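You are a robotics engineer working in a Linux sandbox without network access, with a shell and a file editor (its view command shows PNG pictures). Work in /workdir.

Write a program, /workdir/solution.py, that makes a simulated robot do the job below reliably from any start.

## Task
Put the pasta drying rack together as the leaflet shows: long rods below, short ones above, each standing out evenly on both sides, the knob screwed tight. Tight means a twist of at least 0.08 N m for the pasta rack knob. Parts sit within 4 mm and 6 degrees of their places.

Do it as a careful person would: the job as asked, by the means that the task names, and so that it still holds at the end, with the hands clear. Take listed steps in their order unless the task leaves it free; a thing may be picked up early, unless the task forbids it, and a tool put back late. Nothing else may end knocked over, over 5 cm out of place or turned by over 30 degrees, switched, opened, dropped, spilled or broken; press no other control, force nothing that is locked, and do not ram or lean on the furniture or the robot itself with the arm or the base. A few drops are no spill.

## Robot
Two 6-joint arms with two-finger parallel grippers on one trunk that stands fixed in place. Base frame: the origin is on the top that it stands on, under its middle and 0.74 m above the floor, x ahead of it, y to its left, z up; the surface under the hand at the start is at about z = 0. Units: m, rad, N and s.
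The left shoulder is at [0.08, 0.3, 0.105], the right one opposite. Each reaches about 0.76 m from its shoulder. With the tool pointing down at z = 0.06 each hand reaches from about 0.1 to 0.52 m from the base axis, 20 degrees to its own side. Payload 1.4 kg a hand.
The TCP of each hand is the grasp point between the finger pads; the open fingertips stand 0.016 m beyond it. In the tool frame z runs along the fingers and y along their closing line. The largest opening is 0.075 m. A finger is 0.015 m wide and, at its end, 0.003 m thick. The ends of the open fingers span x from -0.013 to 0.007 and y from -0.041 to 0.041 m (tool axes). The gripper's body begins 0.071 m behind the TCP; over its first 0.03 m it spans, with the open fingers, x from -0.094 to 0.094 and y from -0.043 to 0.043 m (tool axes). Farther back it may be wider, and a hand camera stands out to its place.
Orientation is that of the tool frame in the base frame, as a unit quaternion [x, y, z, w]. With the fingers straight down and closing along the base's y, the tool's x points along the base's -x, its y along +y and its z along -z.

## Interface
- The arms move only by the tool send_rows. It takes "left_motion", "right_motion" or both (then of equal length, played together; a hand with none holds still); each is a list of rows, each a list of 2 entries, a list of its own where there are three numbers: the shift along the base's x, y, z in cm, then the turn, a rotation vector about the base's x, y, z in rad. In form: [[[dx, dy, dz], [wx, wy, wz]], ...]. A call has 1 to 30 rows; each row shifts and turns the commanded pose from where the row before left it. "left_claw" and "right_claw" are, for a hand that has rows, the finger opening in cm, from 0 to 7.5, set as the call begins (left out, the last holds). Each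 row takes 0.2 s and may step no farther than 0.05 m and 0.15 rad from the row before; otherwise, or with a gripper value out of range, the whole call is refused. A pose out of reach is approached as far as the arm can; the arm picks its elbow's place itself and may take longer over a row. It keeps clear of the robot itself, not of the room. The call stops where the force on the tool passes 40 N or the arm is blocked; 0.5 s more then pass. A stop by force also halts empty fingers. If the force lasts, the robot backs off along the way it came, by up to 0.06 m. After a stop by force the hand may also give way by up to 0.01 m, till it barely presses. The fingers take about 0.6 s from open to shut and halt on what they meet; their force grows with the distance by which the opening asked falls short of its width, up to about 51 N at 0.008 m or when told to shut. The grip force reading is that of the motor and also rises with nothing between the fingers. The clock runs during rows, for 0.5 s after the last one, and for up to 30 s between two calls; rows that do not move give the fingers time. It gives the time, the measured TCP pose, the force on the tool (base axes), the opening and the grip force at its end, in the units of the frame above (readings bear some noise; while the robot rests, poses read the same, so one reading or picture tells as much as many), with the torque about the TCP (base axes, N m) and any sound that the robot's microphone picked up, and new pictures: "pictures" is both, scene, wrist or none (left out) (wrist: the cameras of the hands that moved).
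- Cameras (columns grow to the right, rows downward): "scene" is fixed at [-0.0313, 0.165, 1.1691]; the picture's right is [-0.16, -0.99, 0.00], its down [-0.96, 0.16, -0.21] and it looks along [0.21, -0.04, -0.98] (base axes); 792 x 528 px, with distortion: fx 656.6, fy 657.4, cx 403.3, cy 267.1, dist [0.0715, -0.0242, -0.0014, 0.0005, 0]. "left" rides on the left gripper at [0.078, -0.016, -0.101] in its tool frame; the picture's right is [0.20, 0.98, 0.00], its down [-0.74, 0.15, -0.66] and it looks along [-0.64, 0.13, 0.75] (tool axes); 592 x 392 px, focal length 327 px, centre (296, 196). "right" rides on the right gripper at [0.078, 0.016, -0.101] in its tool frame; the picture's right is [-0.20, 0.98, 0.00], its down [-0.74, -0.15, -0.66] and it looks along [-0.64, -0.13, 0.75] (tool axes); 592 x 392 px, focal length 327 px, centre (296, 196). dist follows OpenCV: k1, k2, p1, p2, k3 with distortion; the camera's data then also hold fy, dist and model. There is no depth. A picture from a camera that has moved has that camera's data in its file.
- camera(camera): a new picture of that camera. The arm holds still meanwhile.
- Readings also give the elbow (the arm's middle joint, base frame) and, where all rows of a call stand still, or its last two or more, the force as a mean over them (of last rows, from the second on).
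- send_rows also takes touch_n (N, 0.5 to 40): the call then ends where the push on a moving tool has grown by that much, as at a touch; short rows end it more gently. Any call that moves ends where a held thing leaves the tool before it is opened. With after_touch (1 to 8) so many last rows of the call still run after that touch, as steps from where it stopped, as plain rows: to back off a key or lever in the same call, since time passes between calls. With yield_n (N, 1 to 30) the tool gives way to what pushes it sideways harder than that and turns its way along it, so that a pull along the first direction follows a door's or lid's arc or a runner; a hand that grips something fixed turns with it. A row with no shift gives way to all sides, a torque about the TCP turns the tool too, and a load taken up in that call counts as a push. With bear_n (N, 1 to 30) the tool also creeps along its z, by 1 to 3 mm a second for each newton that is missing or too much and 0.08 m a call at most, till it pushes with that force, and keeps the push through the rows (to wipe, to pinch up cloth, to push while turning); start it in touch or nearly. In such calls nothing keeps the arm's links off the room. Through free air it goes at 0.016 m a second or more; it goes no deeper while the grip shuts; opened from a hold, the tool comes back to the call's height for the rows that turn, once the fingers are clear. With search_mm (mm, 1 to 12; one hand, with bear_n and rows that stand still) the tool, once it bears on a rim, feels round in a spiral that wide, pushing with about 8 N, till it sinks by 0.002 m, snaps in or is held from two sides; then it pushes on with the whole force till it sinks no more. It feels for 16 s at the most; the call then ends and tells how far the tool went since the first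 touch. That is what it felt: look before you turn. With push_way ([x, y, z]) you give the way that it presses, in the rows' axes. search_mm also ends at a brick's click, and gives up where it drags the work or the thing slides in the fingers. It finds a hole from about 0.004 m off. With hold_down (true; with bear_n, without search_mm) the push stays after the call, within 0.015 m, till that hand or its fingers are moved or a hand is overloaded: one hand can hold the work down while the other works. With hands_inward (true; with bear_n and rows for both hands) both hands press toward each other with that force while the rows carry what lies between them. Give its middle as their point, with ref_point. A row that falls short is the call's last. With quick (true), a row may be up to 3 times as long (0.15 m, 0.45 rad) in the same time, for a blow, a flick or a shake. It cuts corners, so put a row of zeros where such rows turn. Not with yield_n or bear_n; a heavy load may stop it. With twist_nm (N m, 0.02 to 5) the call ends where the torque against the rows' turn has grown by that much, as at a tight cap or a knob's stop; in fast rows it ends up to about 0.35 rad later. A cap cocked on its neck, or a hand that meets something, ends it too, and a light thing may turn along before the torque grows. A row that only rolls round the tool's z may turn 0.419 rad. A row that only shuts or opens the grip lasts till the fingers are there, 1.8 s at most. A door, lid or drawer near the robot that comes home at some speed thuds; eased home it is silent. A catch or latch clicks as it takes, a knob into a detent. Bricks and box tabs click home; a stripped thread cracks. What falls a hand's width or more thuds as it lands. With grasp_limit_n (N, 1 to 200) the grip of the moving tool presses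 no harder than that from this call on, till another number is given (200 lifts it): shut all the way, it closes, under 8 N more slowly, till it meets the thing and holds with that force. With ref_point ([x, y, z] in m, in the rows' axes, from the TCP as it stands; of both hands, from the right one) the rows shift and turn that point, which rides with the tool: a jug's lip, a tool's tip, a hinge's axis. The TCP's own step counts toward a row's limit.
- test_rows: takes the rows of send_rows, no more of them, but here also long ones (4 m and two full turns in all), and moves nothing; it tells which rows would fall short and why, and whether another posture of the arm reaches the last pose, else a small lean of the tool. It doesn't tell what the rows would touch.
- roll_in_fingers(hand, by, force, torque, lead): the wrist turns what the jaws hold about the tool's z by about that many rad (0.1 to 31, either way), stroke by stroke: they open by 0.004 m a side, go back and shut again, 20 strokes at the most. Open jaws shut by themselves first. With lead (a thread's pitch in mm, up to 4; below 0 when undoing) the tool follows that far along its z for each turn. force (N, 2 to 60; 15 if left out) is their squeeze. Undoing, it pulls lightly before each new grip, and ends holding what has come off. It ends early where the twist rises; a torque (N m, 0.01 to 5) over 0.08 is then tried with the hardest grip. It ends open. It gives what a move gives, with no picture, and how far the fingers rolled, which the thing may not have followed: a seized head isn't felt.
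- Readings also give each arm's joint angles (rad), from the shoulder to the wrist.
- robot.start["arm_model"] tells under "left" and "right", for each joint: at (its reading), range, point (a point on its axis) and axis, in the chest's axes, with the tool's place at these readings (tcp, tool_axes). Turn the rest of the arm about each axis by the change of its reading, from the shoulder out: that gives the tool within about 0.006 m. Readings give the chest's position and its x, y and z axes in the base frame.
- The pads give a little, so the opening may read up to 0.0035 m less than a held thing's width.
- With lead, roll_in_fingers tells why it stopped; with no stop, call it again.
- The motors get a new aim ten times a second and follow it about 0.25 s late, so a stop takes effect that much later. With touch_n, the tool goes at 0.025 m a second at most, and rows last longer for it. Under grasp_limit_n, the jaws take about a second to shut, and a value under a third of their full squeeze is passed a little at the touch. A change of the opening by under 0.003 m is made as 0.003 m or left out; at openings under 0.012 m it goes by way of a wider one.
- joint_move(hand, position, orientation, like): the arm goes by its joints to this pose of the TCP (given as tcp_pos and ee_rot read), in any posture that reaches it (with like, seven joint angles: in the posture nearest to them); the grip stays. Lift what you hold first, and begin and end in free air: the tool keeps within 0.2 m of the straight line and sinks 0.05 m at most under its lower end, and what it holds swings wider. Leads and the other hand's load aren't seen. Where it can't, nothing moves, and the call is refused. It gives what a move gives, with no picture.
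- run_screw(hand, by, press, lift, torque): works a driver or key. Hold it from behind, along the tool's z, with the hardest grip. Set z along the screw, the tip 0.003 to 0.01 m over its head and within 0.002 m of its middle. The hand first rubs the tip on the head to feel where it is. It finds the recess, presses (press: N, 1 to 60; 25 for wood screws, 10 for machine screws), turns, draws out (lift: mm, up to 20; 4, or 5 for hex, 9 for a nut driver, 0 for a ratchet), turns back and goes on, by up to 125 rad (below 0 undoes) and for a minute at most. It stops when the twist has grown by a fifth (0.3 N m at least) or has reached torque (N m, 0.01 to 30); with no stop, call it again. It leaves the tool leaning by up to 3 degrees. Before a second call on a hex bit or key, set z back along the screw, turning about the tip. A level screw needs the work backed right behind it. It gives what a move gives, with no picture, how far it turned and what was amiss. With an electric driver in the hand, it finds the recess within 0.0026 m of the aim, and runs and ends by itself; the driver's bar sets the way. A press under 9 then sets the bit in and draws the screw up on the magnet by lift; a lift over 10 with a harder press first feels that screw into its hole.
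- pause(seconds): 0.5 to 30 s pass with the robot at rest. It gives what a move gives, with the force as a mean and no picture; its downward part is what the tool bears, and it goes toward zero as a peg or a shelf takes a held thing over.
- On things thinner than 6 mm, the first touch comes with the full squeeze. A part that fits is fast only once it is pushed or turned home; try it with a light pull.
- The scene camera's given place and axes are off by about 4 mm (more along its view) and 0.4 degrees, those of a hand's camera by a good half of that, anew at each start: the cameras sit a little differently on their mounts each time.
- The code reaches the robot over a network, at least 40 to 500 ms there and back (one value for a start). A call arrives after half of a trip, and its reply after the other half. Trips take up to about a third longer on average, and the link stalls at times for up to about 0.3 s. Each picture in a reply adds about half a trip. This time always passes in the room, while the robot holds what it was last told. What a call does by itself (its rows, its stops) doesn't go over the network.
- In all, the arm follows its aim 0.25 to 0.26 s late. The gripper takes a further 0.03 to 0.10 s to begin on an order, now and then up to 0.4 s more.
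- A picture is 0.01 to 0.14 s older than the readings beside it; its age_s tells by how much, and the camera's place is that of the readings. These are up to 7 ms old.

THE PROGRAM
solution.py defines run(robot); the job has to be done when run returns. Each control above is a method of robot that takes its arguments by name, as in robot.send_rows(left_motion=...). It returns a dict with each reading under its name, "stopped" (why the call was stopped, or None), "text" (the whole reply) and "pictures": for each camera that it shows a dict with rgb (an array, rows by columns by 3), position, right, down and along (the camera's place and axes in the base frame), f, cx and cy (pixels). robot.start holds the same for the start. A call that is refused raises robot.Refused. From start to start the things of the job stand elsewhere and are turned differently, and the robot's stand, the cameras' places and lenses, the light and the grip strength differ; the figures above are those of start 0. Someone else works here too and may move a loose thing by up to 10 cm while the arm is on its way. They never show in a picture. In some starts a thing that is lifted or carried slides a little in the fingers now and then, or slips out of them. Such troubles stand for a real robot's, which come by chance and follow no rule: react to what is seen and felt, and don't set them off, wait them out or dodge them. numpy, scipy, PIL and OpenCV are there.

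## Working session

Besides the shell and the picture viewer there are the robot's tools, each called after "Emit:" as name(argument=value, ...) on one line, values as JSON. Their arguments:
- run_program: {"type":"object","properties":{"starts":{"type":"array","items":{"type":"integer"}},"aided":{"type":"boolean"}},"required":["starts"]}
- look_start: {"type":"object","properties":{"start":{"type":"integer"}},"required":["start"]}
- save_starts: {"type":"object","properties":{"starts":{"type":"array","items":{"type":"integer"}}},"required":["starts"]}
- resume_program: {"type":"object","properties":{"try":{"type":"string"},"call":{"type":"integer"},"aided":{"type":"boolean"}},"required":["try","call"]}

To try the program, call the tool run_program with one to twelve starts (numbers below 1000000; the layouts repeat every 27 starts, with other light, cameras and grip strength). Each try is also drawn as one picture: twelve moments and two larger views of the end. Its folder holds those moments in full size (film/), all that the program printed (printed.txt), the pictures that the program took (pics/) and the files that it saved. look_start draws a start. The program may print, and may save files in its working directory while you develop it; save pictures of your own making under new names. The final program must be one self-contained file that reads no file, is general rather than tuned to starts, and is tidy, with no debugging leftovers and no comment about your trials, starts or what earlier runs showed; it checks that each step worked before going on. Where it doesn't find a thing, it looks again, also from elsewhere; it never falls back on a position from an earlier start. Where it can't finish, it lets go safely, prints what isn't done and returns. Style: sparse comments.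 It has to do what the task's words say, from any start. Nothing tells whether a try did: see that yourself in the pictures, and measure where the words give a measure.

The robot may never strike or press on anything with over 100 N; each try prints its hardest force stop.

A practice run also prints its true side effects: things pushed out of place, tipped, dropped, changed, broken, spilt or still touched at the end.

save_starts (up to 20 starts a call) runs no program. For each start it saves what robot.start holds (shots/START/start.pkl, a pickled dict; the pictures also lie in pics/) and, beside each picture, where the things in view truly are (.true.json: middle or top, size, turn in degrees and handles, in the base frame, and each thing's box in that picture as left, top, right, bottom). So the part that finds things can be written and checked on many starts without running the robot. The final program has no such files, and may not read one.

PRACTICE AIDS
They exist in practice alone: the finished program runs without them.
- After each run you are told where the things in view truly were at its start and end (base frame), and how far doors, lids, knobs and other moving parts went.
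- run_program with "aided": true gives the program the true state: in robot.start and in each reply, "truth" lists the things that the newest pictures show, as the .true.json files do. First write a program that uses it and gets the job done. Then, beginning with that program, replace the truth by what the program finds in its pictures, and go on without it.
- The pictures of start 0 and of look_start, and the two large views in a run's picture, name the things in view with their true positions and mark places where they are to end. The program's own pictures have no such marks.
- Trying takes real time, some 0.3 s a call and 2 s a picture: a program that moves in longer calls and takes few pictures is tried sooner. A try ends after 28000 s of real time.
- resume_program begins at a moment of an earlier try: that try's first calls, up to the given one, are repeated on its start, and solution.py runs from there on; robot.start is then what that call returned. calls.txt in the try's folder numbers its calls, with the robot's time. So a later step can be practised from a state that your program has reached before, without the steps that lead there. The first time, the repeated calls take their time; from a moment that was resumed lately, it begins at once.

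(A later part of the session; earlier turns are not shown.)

```bash
cd /workdir; cat dev/src/b_shapes.py dev/src/c_belief.py
```

```text
# ---------------------------------------------------------------- the parts' shapes, each about its own z

FOOT_RADIUS, FOOT_HEIGHT = 0.085, 0.03
SOCKET = (0.012, 0.008)
POST_FLAT, POST_LENGTH, TENON_LENGTH, STUD_LENGTH = 0.017, 0.2368, 0.02, 0.0124
HOLE_RADIUS = 0.0062
HOLES = [slide(Z, 0.0558 + 0.027 * i) @ turn(Z, 45 * i * DEG) @ turn(Y, np.pi / 2) for i in range(7)]
ROD_RADIUS, LONG, SHORT = 0.006, 0.30, 0.22
REST_HEIGHT, REST_PITCH = 0.018, 0.046
KNOB_RADIUS, KNOB_WAIST = 0.016, 0.017
KNOB_HEAD = [(0.012, 0.005), (0.016, 0.01), (0.016, 0.024), (0.0115, 0.031)]
KNOB_NECK = [(0.013, 0), (0.012, 0.005)]
OUTLINE, HOLE_RIM, CREASE = range(3)


def ring(radius, z, n=48, phase=0.0):
    a = phase + np.arange(n) * 2 * np.pi / n
    return np.c_[radius * np.cos(a), radius * np.sin(a), np.full(n, z)]


def lathe(profile, n=48, phase=0.0):
    return np.vstack([ring(r, z, n, phase) for r, z in profile])


def on_axis(*heights):
    return np.outer(heights, EZ)


def rectangle(a, b, z):
    return np.array([[a, b, z], [-a, b, z], [-a, -b, z], [a, -b, z]])


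def lattice(*values):
    return np.array(list(itertools.product(*values)), float)


def loop(corners, kind):
    return corners, np.roll(corners, -1, 0), kind


def weighted(*groups):
    return np.vstack([np.c_[points, np.full(len(points), w / len(points))] for points, w in groups])


def box_distance(points, low, high):
    return norm(points - np.clip(points, low, high), axis=-1)


class Shape:
    """solids: corners of the convex pieces. probes: places that show (+) or don't show (-) the part's colour."""

    resting, yaws = np.eye(4), [0]

    def __init__(self, colour, solids, probes, width=None, weight=0.0):
        self.colour, self.solids, self.probes, self.width, self.weight = colour, solids, probes, width, weight
        self.drums = [(norm(s[:, :2], axis=1).max(), s[:, 2].min(), s[:, 2].max()) for s in solids]
        self.middle = solids[0].mean(0)
        self.balls = np.array([[0, 0, z, r] for r, low, high in self.drums
                               for z in np.linspace(low + 0.6 * r, high - 0.6 * r, int((high - low) / 0.018) + 1)])

    def marks(self, eye):
        """Edges on the first solid's faces, as seen from eye."""
        return []

    def distance(self, points):
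        flat = np.stack([norm(points[..., :2], axis=-1), points[..., 2]], -1)
        return np.min([box_distance(flat, (0, low), (r, high)) for r, low, high in self.drums], 0)

    def lying(self, height):
        return slide(Z, height) @ turn(Y, np.pi / 2) @ shift(-self.middle)


class Foot(Shape):
    def __init__(self):
        body = lathe([(FOOT_RADIUS, 0), (FOOT_RADIUS, FOOT_HEIGHT - 0.005), (FOOT_RADIUS - 0.005, FOOT_HEIGHT)], 96)
        probes = weighted((lathe([(r, FOOT_HEIGHT) for r in (0.04, 0.062, 0.072, 0.079)], 12), 1),
                          (lathe([(r, 0.018) for r in (0.091, 0.1)], 12), -0.7))
        super().__init__('wood', [body], probes)

    def marks(self, eye):
        return [loop(rectangle(*SOCKET, FOOT_HEIGHT), HOLE_RIM)]


class Post(Shape):
    def __init__(self):
        corner = POST_FLAT / np.cos(np.pi / 8)
        body = lathe([(corner, 0), (corner, POST_LENGTH)], 8, np.pi / 8)
        tenon = np.vstack([rectangle(*SOCKET, 0), rectangle(*SOCKET, -TENON_LENGTH)])
        along = np.linspace(0, POST_LENGTH - 0.005, 10)
        probes = weighted((lathe([(0.011, z) for z in along], 4), 1), (lathe([(0.032, z) for z in along], 8), -0.7),
                          (on_axis(-TENON_LENGTH - 0.01, POST_LENGTH + 0.012), -0.15))
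        super().__init__('wood', [body, tenon], probes, 2 * POST_FLAT, 1.4)
        self.resting, self.yaws = self.lying(POST_FLAT), np.arange(0, 360, 6) * DEG

    def marks(self, eye):
        def faces(i):
            return eye[0] * np.cos(i * np.pi / 4) + eye[1] * np.sin(i * np.pi / 4) - POST_FLAT

        edges = []
        for (i, hole), side in itertools.product(enumerate(HOLES), (1, -1)):
            if faces(i + 2 - 2 * side) > 0.3 * norm(eye - hole[:3, 3]):
                edges.append(loop(carry(hole, ring(HOLE_RADIUS, side * POST_FLAT, 24)), HOLE_RIM))
        for i in range(8):
            if min(faces(i), faces(i + 1)) > 0.3 * norm(eye[:2]):
                edges.append((self.solids[0][[i]], self.solids[0][[i + 8]], CREASE))
        return edges


class Rod(Shape):
    def __init__(self, length):
        self.half = h = length / 2
        body = lathe([(0.0035, -h), (ROD_RADIUS, 0.004 - h), (ROD_RADIUS, h - 0.004), (0.0035, h)], 24)
        along = np.linspace(0.004 - h, h - 0.004, 16)
        probes = weighted((on_axis(*along), 1), (lathe([(0.015, z) for z in along[::3]], 4), -0.6),
                          (on_axis(*(s * (h + d) for s in (1, -1) for d in (0.005, 0.015, 0.03))), -0.5))
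        super().__init__('rod', [body], probes, 2 * ROD_RADIUS, 0.8 * length)
        self.resting, self.yaws = self.lying(ROD_RADIUS), np.arange(0, 180, 3) * DEG


class Knob(Shape):
    def __init__(self):
        probes = weighted((lathe([(0.005, KNOB_WAIST), (0.012, KNOB_WAIST)], 6), 1),
                          (lathe([(0.024, KNOB_WAIST), (0.032, KNOB_WAIST)], 8), -0.8))
        super().__init__('red', [lathe(KNOB_HEAD, 32), lathe(KNOB_NECK, 32)], probes, 2 * KNOB_RADIUS, 0.2)


class Leaflet:
    """A board that leans back along x from its lower edge."""

    colour, drums, middle = 'paper', [], np.zeros(3)
    resting, yaws = np.eye(4), np.arange(-44, 45, 4) * DEG
    board = turn(Y, 35 * DEG)
    solids = [carry(board, lattice([0], [-0.21, 0.21], [0, 0.325]))]
    across = np.linspace(-0.2, 0.2, 11)
    probes = weighted((carry(board, lattice([0], across, [0.012, 0.03, 0.07, 0.12, 0.2, 0.3])), 0.7),
                      (carry(board, lattice([0], [-0.2, 0.2], [0.015, 0.04, 0.07, 0.1])), 0.3),
                      (carry(board, lattice([0], [-0.25, -0.222, 0.222, 0.25], [0.015, 0.04, 0.07])), -0.3),
                      (lattice([-0.01, -0.03, -0.06], across, [0]), -0.7))

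    def distance(self, points):
        return box_distance(carry(inverse(self.board), points), (0, -0.21, 0), (0.2, 0.21, 0.325))


class Rest:
    """The bars that a row of rods lies on. It is found by those rods; they point along x, the second over the origin."""

    colour, drums, middle = 'rod', [], np.zeros(3)
    resting, yaws = np.eye(4), np.arange(0, 180, 3) * DEG

    def __init__(self, length, count):
        rod, self.span, self.sides = Rod(length), 0.3 * length, np.array([-1.5, count - 1.5]) * REST_PITCH
        self.seats = slide(Y, (np.arange(count) - 1) * REST_PITCH) @ rod.lying(REST_HEIGHT)
        self.probes = np.vstack(place_balls(self.seats, rod.probes)) / [1, 1, 1, count]
        self.solids = [lattice([-self.span - 0.01, self.span + 0.01], self.sides, [0, REST_HEIGHT])]

    def distance(self, points):
        folded = np.where([True, False, False], abs(points), points)
        return box_distance(folded, (self.span - 0.008, self.sides[0], 0), (self.span + 0.008, self.sides[1], REST_HEIGHT))


def hits_drum(eye, points, drum, margin):
    """Whether the sight lines from eye to the points pass through a cylinder about z."""
    radius, low, high = drum
    d = points - eye
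    a, b = np.sum(d[..., :2] ** 2, -1) + 1e-12, np.sum((d * eye)[..., :2], -1)
    square = b * b - a * (np.sum(eye[..., :2] ** 2, -1) - (radius + margin) ** 2)
    root = np.sqrt(np.maximum(square, 0))
    ends = [(z - eye[..., 2]) / (d[..., 2] + 1e-12) for z in (low - margin, high + margin)]
    enter, leave = np.maximum((-b - root) / a, np.minimum(*ends)), np.minimum((-b + root) / a, np.maximum(*ends))
    return (square > 0) & (np.maximum(enter, 0) < np.minimum(leave, 1))


# ---------------------------------------------------------------- the robot's shape

FINGER = np.array([[8, 0, 17], [-8.3, 0.1, 10.8], [6.4, 2.7, 15.1], [4.2, 0.3, -4.3], [8.6, 7.3, -13.7],
                   [2.7, 3.1, -52.6], [-70.6, 2.9, -63.1], [7.7, 27.6, -59.3], [-14, 24, -78], [-16, 0, -74.4]]) * MM
SLIDER = lattice([-14], [-37, 22], [-55, -80]) * MM
RAIL = lattice([-14], [-46, 46], [-59, -80]) * MM
OPEN = 0.075

# Balls (x, y, z, radius) that wrap a finger, the hand and, by their number in the chain, the links.
FINGER_BALLS = np.array([[3, 2, 11, 5], [-5, 2, 8, 5], [-4, 3, -4, 9], [-1, 6, -21, 10], [-21, 4, -22, 10],
                         [-4, 11, -44, 14], [-28, 7, -42, 12], [-48, 4, -49, 9]]) * MM
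HAND_BALLS = np.vstack([lattice([-12, -44, -76], [-28, 28], [-77], [21]),
                        [[84, 0, -108, 28], [45, 0, -112, 16], [12, 0, -115, 14]]]) * MM
LINK_BALLS = [(5, np.array([[0, 0, 48, 34], [0, 0, 0, 37]]) * MM),
              (3, np.array([[-62, 0, 74, 42], [0, 0, 0, 46]]) * MM),
              (2, np.array([[-60, 0, z, 38] for z in (195, 145, 95, 45)]) * MM),
              (1, np.array([[0, 0, 264, 55], [0, 0, 200, 43], [0, 0, 140, 43], [0, 0, 75, 43], [0, 0, 0, 56]]) * MM),
              (0, np.array([[0, 0, -65, 54]]) * MM)]
FINGER_END, HAND_END, WRIST_END, FOREARM_END, ARM_END = 16, 25, 29, 33, 39
MAST = np.array([[-0.1 * z, 0, z, 0.035 + 0.02 * (z == 0)] for z in np.arange(0, 0.8, 0.04)])


def gripper_solids(opening):
    finger = FINGER + EY * opening / 2
    return [piece * [1, s, 1] for piece in (finger[:7], finger[4:]) for s in (1, -1)] + [SLIDER + EY * opening / 2, RAIL]


def place_balls(T, balls):
    centres = carry(T, balls[..., :3])
    return np.concatenate([centres, np.broadcast_to(balls[..., 3:], centres[..., :1].shape)], -1)


def ball_gaps(a, b):
    """For each ball of a, the gap to the nearest of b."""
    p, q = a[..., :3], b[..., :3].swapaxes(-1, -2)
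    apart = np.sum(p * p, -1, keepdims=True) + np.sum(q * q, -2, keepdims=True) - 2 * p @ q
    return (np.sqrt(abs(apart)) - b[..., None, :, 3]).min(-1, initial=1.0) - a[..., 3]


def arm_balls(links, opening):
    finger = FINGER_BALLS + [0, opening / 2, 0, 0]
    hand = np.vstack([finger, finger * [1, -1, 1, 1], HAND_BALLS])
    return np.concatenate([place_balls(links[i], balls) for i, balls in [(6, hand)] + LINK_BALLS], -2)


# ---------------------------------------------------------------- belief

def spread(move, rotate):
    """Covariance of a pose from standard deviations in mm and degrees."""
    return np.diag(np.r_[np.ones(3) * move * MM, np.ones(3) * rotate * DEG] ** 2)


def nudge(x):
    return frame(spin(x[..., 3:]), x[..., :3])


def twists(T):
    """World twists for small shifts and turns of T in its own axes."""
    R = T[:3, :3]
    return np.block([[R, np.cross(T[:3, 3], R.T).T], [np.zeros((3, 3)), R]])


def level_doubt(T, shape, move, rotate):
    """A spread in the world's axes about the shape's middle, expressed in the axes of its pose T."""
    B = twists(inverse(T) @ shift(carry(T, shape.middle)))
    return B @ spread(np.array(move), np.array(rotate)) @ B.T


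class Belief:
    def __init__(self):
        self.x, self.P = np.zeros(0), np.zeros((0, 0))

    def add(self, covariance, mean=0.0):
        n = len(self.x)
        self.x, self.P = np.r_[self.x, np.ones(len(covariance)) * mean], block_diag(self.P, covariance)
        return slice(n, len(self.x))

    def mix(self, slot, A, covariance):
        self.x[slot] = A @ self.x[slot]
        self.P[slot] = A @ self.P[slot]
        self.P[:, slot] = self.P[:, slot] @ A.T
        self.P[slot, slot] += covariance


class Thing:
    """A pose that rides on a parent: an arm, another thing or (None) the table."""

    def __init__(self, belief, name, shape=None):
        self.belief, self.name, self.shape = belief, name, shape
        self.slot = belief.add(spread(0, 0))
        self.parent = self.local = None

    @property
    def known(self):
        return self.local is not None

    @property
    def pose(self):
        T = self.local @ nudge(self.belief.x[self.slot])
        return self.parent.pose @ T if self.parent else T

    def jacobian(self):
        J = self.parent.jacobian() if self.parent else np.zeros((6, len(self.belief.x)))
        J[:, self.slot] = twists(self.pose)
        return J

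    def put(self, T, doubt, parent=None):
        """Sets the world pose, with a doubt in the thing's own axes."""
        self.parent, self.local = parent, inverse(parent.pose) @ T if parent else T
        self.belief.mix(self.slot, np.zeros((6, 6)), doubt)

    def loosen(self, doubt, change=np.eye(4)):
        """Adds to the doubt, after a change of pose in the thing's own axes."""
        self.local = self.local @ nudge(self.belief.x[self.slot]) @ change
        self.belief.x[self.slot] = 0
        self.belief.mix(self.slot, twists(inverse(change)), doubt)


class Linkage:
    """An arm's true posture: its reading plus, for each joint, an offset, sag, backlash and what is left as play.

    The arm's base is a little off too, in such a way that the offsets do not shift the hand where it starts.
    """

    ERROR_MEAN = np.array([[0, -0.15, 0.3, 0, 0, 0], [0, 0.06, 0, 0.28, 0, 0.1], [0, 0.1, 0, 0.07, 0.15, 0.45],
                           [-0.11, 0, 0, 0, 0, 0]]) * DEG
    ERROR_DOUBT = np.array([[0.4, 0.6, 0.5, 3, 1.6, 2.2], [0, 0.03, 0.03, 0.12, 0.15, 0.2], [0, 0.08, 0, 0.06, 0.06, 0.12],
                            [0.05, 0.02, 0.02, 0.03, 0.04, 0.05]]) * DEG
    PLAY = np.array([0.07, 0.05, 0.04, 0.08, 0.09, 0.18]) * DEG

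    def __init__(self, belief, name, q):
        self.belief, self.name, self.side = belief, name, SIDES[name]
        self.read, self.trail, self.opening = q, np.zeros(6), OPEN
        self.terms = self.error_terms(q, self.trail)
        self.pivot = chain(self.side, q)[6][:3, 3]
        mix = np.eye(30)
        mix[24:27, :6] = -(twists(shift(-self.pivot)) @ screws(self.side, q))[:3]
        doubt = block_diag(np.diag(self.ERROR_DOUBT.ravel() ** 2), spread(1.6, [0.4, 0.55, 0.1]))
        mean = np.r_[self.ERROR_MEAN.ravel(), -1.8 * MM, 0, 0, -0.2 * DEG * self.side, -0.95 * DEG, 0]
        first = belief.add(mix @ doubt @ mix.T, mix @ mean).start
        self.errors, self.footing = slice(first, first + 24), slice(first + 24, first + 30)
        self.play = belief.add(np.diag(self.PLAY ** 2))
        self.camera = Thing(belief, name)
        self.camera.put(self.pose @ camera_mount(self.side), spread(2.3, 0.25), self)

    def error_terms(self, q, trail):
        torque = weight_torques(self.side, q)
        return np.array([np.ones(6), torque, np.tanh(torque / 0.05), trail])

    def take_reading(self, q):
        keep = np.exp(-abs(q - self.read) / 0.02)
        self.belief.mix(self.play, np.diag(keep), np.diag((1 - keep ** 2) * self.PLAY ** 2))
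        self.read, self.trail = q, np.clip(self.trail + (q - self.read) / 0.003, -1, 1)
        self.terms = self.error_terms(q, self.trail)

    def error(self, terms):
        return np.sum(terms * self.belief.x[self.errors].reshape(-1, 6), 0)

    @property
    def base(self):
        return about(self.pivot, nudge(self.belief.x[self.footing]))

    @property
    def joints(self):
        return self.read + self.error(self.terms) + self.belief.x[self.play]

    @property
    def pose(self):
        return self.links(self.joints)[6]

    def links(self, q):
        return self.base @ chain(self.side, q)

    def posture(self, T):
        return joints_for(self.side, inverse(self.base) @ T)

    def reading_for(self, q):
        """What the joints will read when they truly stand at q."""
        near = np.exp(-abs(q - self.joints) / 0.05)
        terms = self.error_terms(q - self.error(self.terms), self.trail * near)
        return q - self.error(terms) - self.belief.x[self.play] * near

    def jacobian(self):
        J = np.zeros((6, len(self.belief.x)))
        J[:, self.play] = twists(self.base) @ screws(self.side, self.joints)
        J[:, self.errors] = np.hstack([J[:, self.play] * t for t in self.terms])
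        J[:, self.footing] = twists(self.base @ shift(self.pivot))
        return J
```

```bash
cd /workdir; cat dev/src/d_vision.py
```

```text
# ---------------------------------------------------------------- vision

def likeness(rgb, colour):
    r, g, b = np.moveaxis(np.log(rgb + 6), -1, 0)
    if colour == 'wood':
        return ramp(r - b, 0.25, 0.45) * ramp(g - b - 0.8 * (r - g), -0.03, 0.1) * ramp(r - g, 0.02, 0.12)
    if colour == 'rod':
        return ramp(r - g, 0.1, 0.22) * ramp(g - b - 1.1 * (r - g), 0.06, -0.04) * ramp(r - g, 0.9, 0.7)
    if colour == 'red':
        return ramp(r - g - 0.7 * (g - b), 0.35, 0.55)
    return ramp(g, 4.0, 4.6) * ramp(b - r, 0.22, 0.1)


def sample(image, uv):
    flat = uv.reshape(-1, 2).astype(np.float32)
    grid = np.pad(flat, ((0, -len(flat) % 1024 + 1024), (0, 0))).reshape(-1, 1024, 2)
    values = cv2.remap(image, grid, None, cv2.INTER_LINEAR)
    return values.reshape(-1, *image.shape[2:])[:len(flat)].reshape(*uv.shape[:-1], *image.shape[2:])


def camera_pose(picture):
    axes = np.array([picture['right'], picture['down'], picture['along']]).T
    return frame(Rotation.from_matrix(axes).as_matrix(), picture['position'])


def pixels(camera, points, f, centre):
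    ahead = carry(inverse(camera), points)
    return ahead[..., :2] / np.maximum(ahead[..., 2:], 1e-3) * f + centre, ahead[..., 2]


def silhouette(shape, outlines):
    mask = np.zeros(shape, np.uint8)
    for uv in outlines:
        cv2.fillConvexPoly(mask, cv2.convexHull(uv.clip(-9000, 9000).round().astype(np.int32)), 1)
    return mask


class View:
    """A picture, white-balanced, with the places masked where the robot is in the way."""

    def __init__(self, picture, camera, arms):
        self.camera, self.f = camera, float(picture['f'])
        self.centre = np.array([picture['cx'], picture['cy']]) - 0.5
        self.pose = camera.pose
        rgb = np.asarray(picture['rgb'], np.float32)
        self.free = np.ones(rgb.shape[:2], np.float32)
        if picture.get('dist') is not None:
            lens = np.array([[self.f, 0, self.centre[0]], [0, self.f, self.centre[1]], [0, 0, 1]])
            given = lens + np.diag([0, picture.get('fy', self.f) - self.f, 0])
            rgb, self.free = (cv2.undistort(a, given, np.array(picture['dist'], float), None, lens) for a in (rgb, self.free))
        for ball in np.vstack([MAST] + [arm.balls()[WRIST_END if arm is camera.parent else FINGER_END:] for arm in arms]):
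            uv, depth = self.project(ball[:3])
            if depth > 0.03 and abs(uv).max() < 2000:
                cv2.circle(self.free, tuple(int(c) for c in uv), int(self.f * ball[3] / depth), 0, -1)
        hands = {arm: self.cover(carry(arm.pose, solid) for solid in gripper_solids(arm.opening)) for arm in arms}
        self.free *= 1 - np.max(list(hands.values()), 0)
        if camera.parent:
            cast = np.median(rgb[hands[camera.parent] > 0] + 3, 0)
        else:
            uv = self.project(np.mgrid[0.05:0.6:0.02, -0.5:0.5:0.02, 0:1].reshape(3, -1).T)[0]
            cast = np.median(sample(rgb, uv)[sample(self.free, uv) > 0.9], 0) / [0.78, 1, 1.17]
        self.rgb = (rgb * np.clip(cast[1] / cast, 0.7, 1.4)).astype(np.float32)
        self.free = cv2.erode(self.free, np.ones((7, 7), np.uint8), borderValue=0)
        self.likeness, self.maps, self.open = {}, {}, self.free

    def project(self, points):
        return pixels(self.pose, points, self.f, self.centre)

    def cover(self, solids):
        return silhouette(self.free.shape, [uv for uv, depth in map(self.project, solids) if depth.min() > 0.01])

    def blank(self, things):
        """Leaves the things' pixels out of the colour maps."""
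        taken = self.cover(carry(thing.pose, solid) for thing in things for solid in thing.shape.solids)
        self.maps, self.open = {}, self.free * (1 - cv2.dilate(taken, np.ones((5, 5), np.uint8)))

    def map(self, colour):
        """For each pixel, how like the colour it is and whether it counts."""
        if colour not in self.likeness:
            self.likeness[colour] = cv2.GaussianBlur(likeness(cv2.GaussianBlur(self.rgb, (0, 0), 0.8), colour), (0, 0), 0.8)
        if colour not in self.maps:
            self.maps[colour] = np.dstack([self.likeness[colour] * self.open, self.open]).astype(np.float32)
        return self.maps[colour]


def rate(views, shape, poses):
    """How well the shape's colour shows at each of the poses (about 0 to 1)."""
    points = carry(poses, shape.probes[:, :3])
    total = 0
    for view in views:
        uv, depth = view.project(points)
        total = total + sample(view.map(shape.colour), uv) * ((depth > 0.03) * view.f / 500 / (abs(depth) + 0.2))[..., None]
    return (total[..., 0] + 0.003) / (total[..., 1] + 0.01) @ shape.probes[:, 3]


def contour(view, thing, others):
    """Visible points on the thing's edges: place in its own frame, pixel, outward direction and kind."""
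    T = thing.pose
    M = inverse(view.pose) @ T
    eye = inverse(M)[:3, 3]
    curves, outlines = [(*edge, -1) for edge in thing.shape.marks(eye)], []
    body = thing.shape.solids[0]
    facing = spin(swing(EZ, unit(unit(body[[body[:, 2].argmin(), body[:, 2].argmax()]] - eye).sum(0)) + 1e-6))

    def flatten(points):
        rays = (points - eye) @ facing
        return (1000 * rays[:, :2] / np.maximum(rays[:, 2:], 1e-3)).astype(np.float32)

    for i, solid in enumerate(thing.shape.solids):
        corners = solid[cv2.convexHull(flatten(solid), returnPoints=False)[:, 0]]
        curves.append((*loop(corners, OUTLINE), i))
        outlines.append(flatten(corners))
    rows = []
    for a, b, kind, solid in curves:
        length = np.r_[0, np.cumsum(norm(b - a, axis=1))]
        n = int(np.clip(length[-1] * view.f / norm((a + b).mean(0) / 2 - eye) / (4, 3, 9)[kind], 6, 160))
        at = np.interp((np.arange(n) + 0.5) / n * length[-1], length, np.arange(len(length)))
        k = at.astype(int)
        places = a[k] + (b - a)[k] * (at - k)[:, None]
        N = np.cross(places - eye, (b - a)[k])
        if kind != CREASE:
            N *= np.sign(np.sum(N * (places - a.mean(0)), 1))[:, None] * (1 if kind == OUTLINE else -1)
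        rows.append(np.c_[places, unit((N @ M[:3, :3].T)[:, :2]), np.full(n, kind), np.full(n, solid)])
    rows = np.vstack(rows)
    world = carry(T, rows[:, :3])
    uv, depth = view.project(world)
    shown = (depth > 0.03) & (sample(view.free, uv) > 0.99)
    for i, outline in enumerate(outlines):
        foreign = np.flatnonzero(shown & (rows[:, 5] == OUTLINE) & (rows[:, 6] != i))
        shown[foreign] = [cv2.pointPolygonTest(outline, p.tolist(), True) < -3 for p in flatten(rows[foreign, :3])]
    for other in others:
        back = inverse(other.pose)
        for drum in other.shape.drums * (other is not thing):
            shown &= ~hits_drum(carry(back, view.pose[:3, 3]), carry(back, world), drum, 1.5 * MM)
    return rows[shown, :3], uv[shown], rows[shown, 3:5], rows[shown, 5].astype(int)


def find_edges(view, colour, uv, normal, kind, reach):
    """The best edge across each contour point: its distance in pixels and whether there is one."""
    t = np.arange(-reach - 3.5, reach + 3.6, 0.5)
    across = uv[:, None] + normal[:, None] * t[:, None]
    tangent = normal[:, None, ::-1] * [1, -1] * np.where(kind == CREASE, 2.0, 0.6)[:, None, None]
    profile = sum(sample(view.rgb, across + tangent * s) for s in (-2, -1, 0, 1, 2)) / 5

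    def at(step):
        return profile[:, 6 + step:len(t) - 6 + step]

    inside, outside = at(-5), at(5)
    change = (at(1) + at(2) - at(-1) - at(-2)) / 2
    strength = norm(change, axis=2)
    own, beyond = (np.maximum(likeness(c, colour), 0.4 * ramp((c[..., 0] + 6) / (c[..., 2] + 6), 1.0, 1.2)) for c in (inside, outside))
    darker = ramp(outside[..., 0] / (inside[..., 0] + 1), 0.9, 0.7) * (change[..., 0] < 0)
    merit = own * np.choose(kind[:, None], [1 - 0.75 * beyond, darker, beyond * (abs(t[6:-6]) < 2.6)])
    merit *= np.sqrt(strength) * np.exp(-0.7 * (t[6:-6] / reach) ** 2) * (sample(view.free, across[:, 6:-6]) > 0.99)
    left, middle, right = strength[:, :-2], strength[:, 1:-1], strength[:, 2:]
    merit = merit[:, 1:-1] * (middle >= left) * (middle > right) * (middle > np.where(kind == CREASE, 5, 7)[:, None])
    best = np.arange(len(uv)), merit.argmax(1)
    fine = 0.25 * (left[best] - right[best]) / np.minimum(left[best] - 2 * middle[best] + right[best], -1e-6)
    return t[7:-7][best[1]] + np.clip(fine, -0.3, 0.3), merit[best] > 0.3


class Match:
    """The edges that a view shows near a thing's contour."""

    def __init__(self, view, thing, others, reach):
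        self.view, self.thing = view, thing
        self.points, uv, self.normal, self.kind = contour(view, thing, others)
        offset, self.found = find_edges(view, thing.shape.colour, uv, self.normal, self.kind, reach)
        self.found &= (self.kind != CREASE) | (reach <= 3)
        self.edge = uv + self.normal * offset[:, None]

    def misfit(self):
        """Pixels from each edge to the contour, and their slopes over the belief."""
        world = carry(self.thing.pose, self.points)
        uv, depth = self.view.project(world)
        slope = np.c_[self.normal * self.view.f, -np.sum(self.normal * (uv - self.view.centre), 1)] / depth[:, None]
        slope = slope @ self.view.pose[:3, :3].T
        J = np.c_[slope, np.cross(world, slope)] @ (self.thing.jacobian() - self.view.camera.jacobian())
        return np.sum(self.normal * (uv - self.edge), 1), J

    def share(self, *kinds):
        """The share of the contour that lies on edges."""
        chosen = np.isin(self.kind, kinds or (OUTLINE, HOLE_RIM))
        return np.sum(chosen & self.found & (abs(self.misfit()[0]) < 1.2)) / max(chosen.sum(), 16)


def polish(views, shape, T, doubt, rounds=5, count=300):
    """A random search for the nudge of T, within the doubt, that rates best; gives it and its score."""
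    dice = np.random.default_rng(0)
    mean, scatter, stiffness = np.zeros(6), doubt * 1.5, np.linalg.pinv(doubt)
    for _ in range(rounds):
        steps = np.vstack([mean, dice.multivariate_normal(mean, scatter, count, check_valid='ignore')])
        scores = rate(views, shape, T @ nudge(steps))
        best = np.argsort(0.004 * np.sum(steps @ stiffness * steps, 1) - scores)[:count // 15]
        mean, scatter = steps[best[0]], np.cov(steps[best].T) + 0.03 * scatter
    return mean, scores[best[0]]


def line_up(view, thing):
    """Moves the belief's mean so that the thing roughly covers its colour in the view."""
    belief, T = thing.belief, thing.pose
    J = np.linalg.solve(twists(T), thing.jacobian() - view.camera.jacobian())
    doubt = J @ belief.P @ J.T
    if np.sqrt(np.trace(doubt[:3, :3]) + 0.01 * np.trace(doubt[3:5, 3:5])) > 0.015 * gap(T, view.pose)[0]:
        step = polish([view], thing.shape, T, doubt)[0]
        belief.x += belief.P @ J.T @ np.linalg.solve(doubt + spread(0.3, 0.1), step)
        view.pose = view.camera.pose


def fit(view, things, others):
    """An iterated Kalman update that lays the things' contours on the view's edges; gives matches and surprise."""
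    belief = view.camera.belief
    prior, n = belief.x.copy(), len(belief.x)
    P = block_diag(belief.P, np.eye(2 * len(things)) * 0.3 ** 2)
    view.pose = view.camera.pose
    for thing in things:
        line_up(view, thing)
    for span in (12, 8, 5, 3, 2):
        matches = [Match(view, thing, others, span) for thing in things]
        for scale in (0.8, 0.4, 0.25):
            H, pull = np.zeros_like(P), np.zeros(len(P))
            for i, match in enumerate(matches):
                r, J = match.misfit()
                w = match.found / (1 + (r / (scale * span + 0.2)) ** 2) ** 2 * np.where(match.kind == HOLE_RIM, 0.6, 1)
                w /= (0.2 * span) ** 2 * (1 + w.sum() / 60)
                swell = np.zeros((len(r), 2 * len(things)))
                swell[:, 2 * i], swell[:, 2 * i + 1] = match.kind == OUTLINE, match.kind == HOLE_RIM
                wide = np.c_[J, swell]
                H += wide.T * w @ wide
                pull += wide.T * w @ (J @ (belief.x - prior) - r)
            posterior = np.linalg.solve(np.eye(len(P)) + P @ H, P)
            step = posterior @ pull
            belief.x = prior + step[:n]
            view.pose = view.camera.pose
    belief.P = (posterior + posterior.T)[:n, :n] / 2
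    return matches, step @ (pull - H @ step)


def scan_table(views, shape, places):
    """The best-rated pose of a shape that rests at one of the places, and its score."""
    centre = carry(shape.resting, shape.probes[shape.probes[:, 3] > 0, :3]).mean(0)
    seen = sum(sample(view.map(shape.colour), view.project(places + centre)[0]) for view in views)
    places = places[seen[:, 0] > 0.3 * seen[:, 1] + 0.05]
    if not len(places):
        return None, 0
    places = np.random.default_rng(0).permutation(places)[:900]
    scores = np.array([rate(views, shape, shift(places) @ turn(Z, yaw) @ shape.resting) for yaw in shape.yaws])
    found = []
    for j in np.argsort(-scores.max(0))[:4]:
        T = shift(places[j]) @ turn(Z, shape.yaws[scores[:, j].argmax()]) @ shape.resting
        step, score = polish(views, shape, T, level_doubt(T, shape, [9, 9, 0], [0, 0, 3 * (len(shape.yaws) > 1)]))
        found.append((T @ nudge(step), score))
    return max(found, key=lambda find: find[1])
```

```bash
cd /workdir; cat dev/src/e_arm.py dev/src/f_cell.py
```

```text
# ---------------------------------------------------------------- moving one arm

class Arm(Linkage):
    """Postures and poses given to an arm are true ones; it works out the readings and leads them past friction."""

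    FRICTION = np.array([4, 10, 7, 9, 9, 7]) * 1e-3
    STIFFNESS = np.array([80, 80, 80, 20, 20, 20])

    def __init__(self, cell, name):
        super().__init__(cell.belief, name, read_joints(name, cell.robot.start))
        self.cell, self.held, self.busy, self.claim = cell, None, False, np.zeros((0, 4))
        self.note(cell.robot.start)
        self.aim = chain(self.side, self.read)[6]
        self.extra = np.zeros((2, 6))

    def note(self, reply):
        self.take_reading(read_joints(self.name, reply))
        self.opening, self.force = reply[self.name + '_gripper_width'], np.array(reply[self.name + '_contact_force'])

    def load(self):
        """Balls round what the hand holds, in the tool's axes."""
        return place_balls(inverse(self.pose) @ self.held.pose, self.held.shape.balls) if self.held else np.zeros((0, 4))

    def balls(self, q=None, opening=None, load=np.zeros((0, 4))):
        links = self.links(self.joints if q is None else q)
        return np.concatenate([arm_balls(links, opening or self.opening), place_balls(links[6], load)], -2)

    def send(self, aims, opening=None, **options):
        rows = []
        for aim in aims:
            row = np.array([(aim - self.aim)[:3, 3] * 100, spin_of(aim @ inverse(self.aim))])
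            pieces = int(max(norm(row[0]) / 4.9, norm(row[1]) / 0.148)) + 1
            rows += [(row / pieces).tolist()] * pieces
            self.aim = aim
        if opening is not None:
            options[self.name + '_claw'] = opening * 100
        for i in range(0, len(rows), 30):
            reply = self.cell.call('send_rows', **{self.name + '_motion': rows[i:i + 30]}, **options)
            if reply['stopped'] or 'out of reach' in reply['text']:
                self.aim = chain(self.side, self.read)[6]
                raise Setback(f"the {self.name} arm stopped: {reply['stopped'] or 'out of reach'}")
        return reply

    def aim_for(self, q, way):
        """The aim that brings the joints to q when they come the given way (+1, -1, or 0 to rest there)."""
        lead = self.FRICTION * way + self.extra[0] * (1 - way) / 2 + self.extra[1] * (1 + way) / 2
        if self.held:
            middle = carry(chain(self.side, q)[6] @ self.held.local, self.held.shape.middle)
            lead += np.r_[EZ, np.cross(middle, EZ)] @ screws(self.side, q) * self.held.shape.weight / self.STIFFNESS
        return chain(self.side, np.clip(self.reading_for(q) + lead, JOINT_LOW + 0.005, JOINT_HIGH - 0.005))[6]

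    def drive(self, path, pace=1.0, **options):
        """Follows a dense path of postures, easing in and out."""
        path = np.vstack([self.joints, path])
        tools = chain(self.side, path)[6]
        far, wide = gap(tools[:-1], tools[1:])
        time = np.r_[0, np.cumsum(np.max([far / 0.04, wide / 0.13, abs(np.diff(path, axis=0)).max(1) / 0.15], 0) + 1e-9)] / pace
        steps = np.cumsum(np.r_[0.3, 0.7, np.ones(int(time[-1])), 0.7, 0.3, 0.1])
        stops = np.array([np.interp(steps / steps[-1] * time[-1], time, joint) for joint in path.T]).T
        aims, way = [], np.zeros(6)
        for before, q in zip(np.vstack([path[0], stops]), stops):
            way = np.clip(way + (q - before) / 0.002, -1, 1)
            self.extra *= np.exp(-norm(q - before) / 1.5)
            aims.append(self.aim_for(q, way))
        return self.send(aims + [aims[-1], self.aim_for(path[-1], 0)], **options)

    def glide(self, T, pace=0.5, **options):
        path = self.posture(line(self.pose, T))
        if joint_room(path).min() < -0.08:
            raise Setback(f'the {self.name} arm cannot go straight there')
        return self.drive(path, pace, **options)

    def settle(self, T, within, point=np.zeros(3), tries=6):
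        """Trims the posture until a point of the hand lies within reach of where pose T puts it."""
        goal = self.posture(T)
        for _ in range(tries):
            far, wide = gap(self.pose @ shift(point), T @ shift(point))
            if far < within and wide < 5 * within:
                break
            short = goal - self.joints
            way = np.sign(short) * (abs(short) > min(0.0015, 0.6 * abs(short).max()))
            self.send([self.aim_for(goal, way)] * 3 + [self.aim_for(goal, 0)])
            self.extra += 0.7 * (goal - self.joints) * [way < 0, way > 0]
            half = np.clip((self.extra[1] - self.extra[0]) / 2, -0.8 * self.FRICTION, self.FRICTION)
            self.extra = np.clip(self.extra.mean(0), -0.04, 0.04) + [-half, half]


# ---------------------------------------------------------------- both arms among the things on the table

PARK = np.array([0, -0.6, 1.65, 1.25, 0, 0])
MARGIN = 0.02


class Cell:
    """Finds ways and viewpoints for the arms and keeps the belief in step with the pictures."""

    def __init__(self, robot):
        self.robot, self.belief, self.dice = robot, Belief(), np.random.default_rng(0)
        self.arms = [Arm(self, name) for name in ('left', 'right')]
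        self.scene_camera = Thing(self.belief, 'scene')
        self.scene_camera.put(camera_pose(robot.start['pictures']['scene']), spread([4, 4, 8], 0.4))
        picture = robot.start['pictures']['left']
        self.lens, self.picture_size = (picture['f'], np.array([picture['cx'], picture['cy']])), np.shape(picture['rgb'])[:2]
        self.things = []
        self.bounds = np.array([[-0.25, -0.45, 0.06], [0.44, 0.43, 1]])

    def add(self, name, shape):
        self.things.append(Thing(self.belief, name, shape))
        return self.things[-1]

    def other(self, arm):
        return self.arms[arm is self.arms[0]]

    def call(self, control, **arguments):
        reply = getattr(self.robot, control)(**arguments)
        for arm in self.arms:
            arm.note(reply)
        return reply

    def obstacles(self, *without):
        held = [arm.held for arm in self.arms]
        return {thing: thing.pose for thing in self.things if thing.known and thing not in held and thing not in without}

    def clearance(self, arm, q, obstacles, opening=None, load=None, touch=None, strangers=np.zeros((0, 4))):
        """The least gap of each posture. Fingers and load may meet the things in touch, and then come nearer to all."""
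        balls = arm.balls(q, opening, arm.load() if load is None else load)
        moving = np.delete(balls, [ARM_END - 2, ARM_END - 1], -2)
        centres, radii = moving[..., :3], moving[..., 3]
        index = np.arange(radii.shape[-1])
        fine, outer = (index < FINGER_END) | (index >= ARM_END - 2), (index < HAND_END) | (index >= ARM_END - 2)
        close = fine & (touch is not None)
        gaps = centres[..., 2] - radii + MARGIN * close
        for thing, T in obstacles.items():
            apart = thing.shape.distance(carry(inverse(T), centres)) - radii
            gaps = np.minimum(gaps, apart + (close & (thing in (touch or ()))))
        gaps *= np.where(close, 4, 1)
        room = np.minimum(centres - self.bounds[0], self.bounds[1] - centres).min(-1) - radii + MARGIN
        own = ball_gaps(moving[..., outer, :], balls[..., WRIST_END + 1:ARM_END, :]).min(-1)
        return np.minimum(np.min([gaps, room, ball_gaps(moving, np.vstack([MAST, strangers])) - 0.01], (0, -1)), own)

    def ease(self, arm, T, obstacles, load=None, **how):
        """1 where the hand can take pose T with room to spare; below 0 where it cannot."""
        q = arm.posture(T)
        ease = np.minimum(joint_room(q - arm.error(arm.terms)) / 0.2 - 0.15, 1)
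        able = ease > 0
        if able.any():
            load = load[able] if np.ndim(load) > 2 else load
            ease[able] = np.minimum(ease[able], self.clearance(arm, q[able], obstacles, load=load, **how) / 0.03 - 0.1)
        return ease

    def route(self, arm, goal):
        """Postures that lead to the goal, from trees grown at both ends; None if there is no way."""
        start, other = arm.joints, self.other(arm)
        how = dict(obstacles=self.obstacles(), load=arm.load(), strangers=other.balls(load=other.load()))
        ends = np.array([start, goal])
        tight = self.clearance(arm, ends, **how) - 0.002

        def between(a, b):
            return np.linspace(a, b, int(norm(b - a) / 0.035) + 2)

        def free(path):
            need = np.minimum(MARGIN, (tight + 0.04 * norm(path[:, None] - ends, axis=2)).min(1))
            return np.cumprod(self.clearance(arm, path, **how) > need).sum()

        def joins(a, b):
            return free(between(a, b)) == len(between(a, b))

        trees, corners = ([[start]], [[goal]]), [start, goal] if joins(start, goal) else None
        for i in range(600):
            if corners:
                break
            mine, theirs = trees[i % 2], trees[1 - i % 2]
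            blend = self.dice.dirichlet([1, 1, 1]) @ [start, goal, np.r_[ends[i % 2, 0], -0.4, 1.2, 1, ends[i % 2, 4:]]]
            target = np.clip(blend + self.dice.normal(0, min(0.1 + i / 80, 0.8), 6), JOINT_LOW + 0.15, JOINT_HIGH - 0.15)
            target[2] = np.clip(target[2], 0.6, 2.7)
            branch = min(mine, key=lambda b: norm(b[-1] - target))
            path = between(branch[-1], target)
            reached = free(path)
            if reached > 3:
                mine.append(branch + [path[reached - 2]])
                near = min(theirs, key=lambda b: norm(b[-1] - mine[-1][-1]))
                if joins(mine[-1][-1], near[-1]):
                    corners = (mine[-1] + near[::-1])[::1 - 2 * (i % 2)]
        if not corners:
            return None
        path = np.vstack([between(a, b) for a, b in zip(corners, corners[1:])])
        for _ in range(20 * (len(corners) > 2)):
            i, j = np.sort(self.dice.integers(len(path), size=2))
            if joins(path[i], path[j]):
                path = np.vstack([path[:i], between(path[i], path[j]), path[j:]])
        return path

    def move(self, arm, goal, **options):
        other = self.other(arm)
        path = None
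        if other.busy or ball_gaps(arm.balls(goal, load=arm.load()), other.balls()).min() > 0.03:
            path = self.route(arm, goal)
        if path is None and not other.busy and goal is not PARK:
            self.move(other, PARK)
            path = self.route(arm, goal)
        if path is None:
            raise Setback(f'no free way for the {arm.name} arm')
        arm.drive(path, **options)

    def picture(self, arm=None):
        """A view from an arm's camera or from the scene camera."""
        camera = arm.camera if arm else self.scene_camera
        picture = self.robot.camera(camera=camera.name)['pictures'][camera.name]
        if arm:
            arm.take_reading(joints_for(arm.side, camera_pose(picture) @ inverse(camera_mount(arm.side))))
        return View(picture, camera, self.arms)

    def in_sight(self, arm, cameras, points, subjects):
        """For each camera pose, the share of the points that it would show."""
        hand = silhouette(self.picture_size, [pixels(camera_mount(arm.side), s, *self.lens)[0] for s in gripper_solids(arm.opening)])
        free = cv2.erode(1 - hand.astype(np.float32), np.ones((25, 25), np.uint8), borderValue=0)
        shown = sample(free, pixels(cameras, points, *self.lens)[0]) > 0.9
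        eyes = cameras[:, None, :3, 3]
        for thing in self.things:
            if thing.known and thing not in subjects:
                back = inverse(thing.pose)
                for drum in thing.shape.drums:
                    shown &= ~hits_drum(carry(back, eyes), carry(back, points), drum, 0.003)
        for ball in self.other(arm).balls():
            t = np.sum((ball[:3] - eyes) * (points - eyes), -1) / np.sum((points - eyes) ** 2, -1)
            shown &= norm(eyes + (points - eyes) * t.clip(0, 1)[..., None] - ball[:3], axis=-1) > ball[3]
        return shown.mean(1)

    def viewpoint(self, arm, points, distance, subjects=(), dislike=None):
        """A posture from which the arm's camera shows the points, and its cost."""
        n, middle, other = 12000, points.mean(0), self.other(arm)
        f, centre = self.lens
        rays = unit(np.c_[(self.dice.uniform((190, 45), (400, 190), (n, 2)) - centre) / f, np.ones(n)])
        R = Rotation.from_quat(self.dice.normal(size=(n, 4))).as_matrix()
        cameras = frame(R, middle - (R @ rays[..., None])[..., 0] * self.dice.uniform(*distance, (n, 1)))
        tools = cameras @ inverse(inverse(arm.pose) @ arm.camera.pose)
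        ease = self.ease(arm, tools, self.obstacles(), strangers=np.vstack([other.balls(load=other.load()), other.claim]))
        cameras, q, ease = cameras[ease > 0.4], arm.posture(tools[ease > 0.4]), ease[ease > 0.4]
        if not len(q):
            return None, np.inf
        sight = cameras[:, :3, 3] - middle
        cost = (4 * (1 - self.in_sight(arm, cameras, points, subjects)) + 0.5 * (1 - ease) + 3 * norm(sight, axis=1)
                + 0.2 * norm(q - arm.joints, axis=1) + ramp(abs(q[:, 0]), 1.1, 1.7) + (dislike(unit(sight), q) if dislike else 0))
        return q[cost.argmin()], cost.min()

    def look_at(self, points, distance, arm=None, **how):
        """Takes the given arm, or the better of the free ones, to where it sees the points."""
        offers = [(*self.viewpoint(a, points, distance, **how), a) for a in self.arms if a is arm or not (arm or a.busy)]
        q, _, arm = min(offers, key=lambda offer: offer[1])
        if q is None:
            raise Setback('no place to look from')
        self.move(arm, q)
        return self.picture(arm)

    def track(self, view, *things):
        """Fits the things to the view; gives the matches of those that it really shows."""
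        x, P = self.belief.x.copy(), self.belief.P.copy()
        things = list(things)
        while things:
            matches, surprise = fit(view, things, [thing for thing in self.things if thing.known])
            worst = min(matches, key=lambda match: match.share(OUTLINE))
            if worst.share(OUTLINE) > 0.5 and surprise < 60:
                return {match.thing: match for match in matches}
            things.remove(worst.thing)
            self.belief.x, self.belief.P = x.copy(), P.copy()
        view.pose = view.camera.pose
        return {}

    def choose_pose(self, view, thing, poses, doubt, merit):
        """Fits the thing from each of the poses and keeps the fit of most merit; gives that merit."""
        x, P = self.belief.x.copy(), self.belief.P.copy()

        def attempt(T):
            self.belief.x, self.belief.P = x.copy(), P.copy()
            thing.put(T, level_doubt(T, thing.shape, *doubt))
            match = self.track(view, thing).get(thing)
            return merit(match) if match else 0

        return attempt(max(poses, key=attempt))
```

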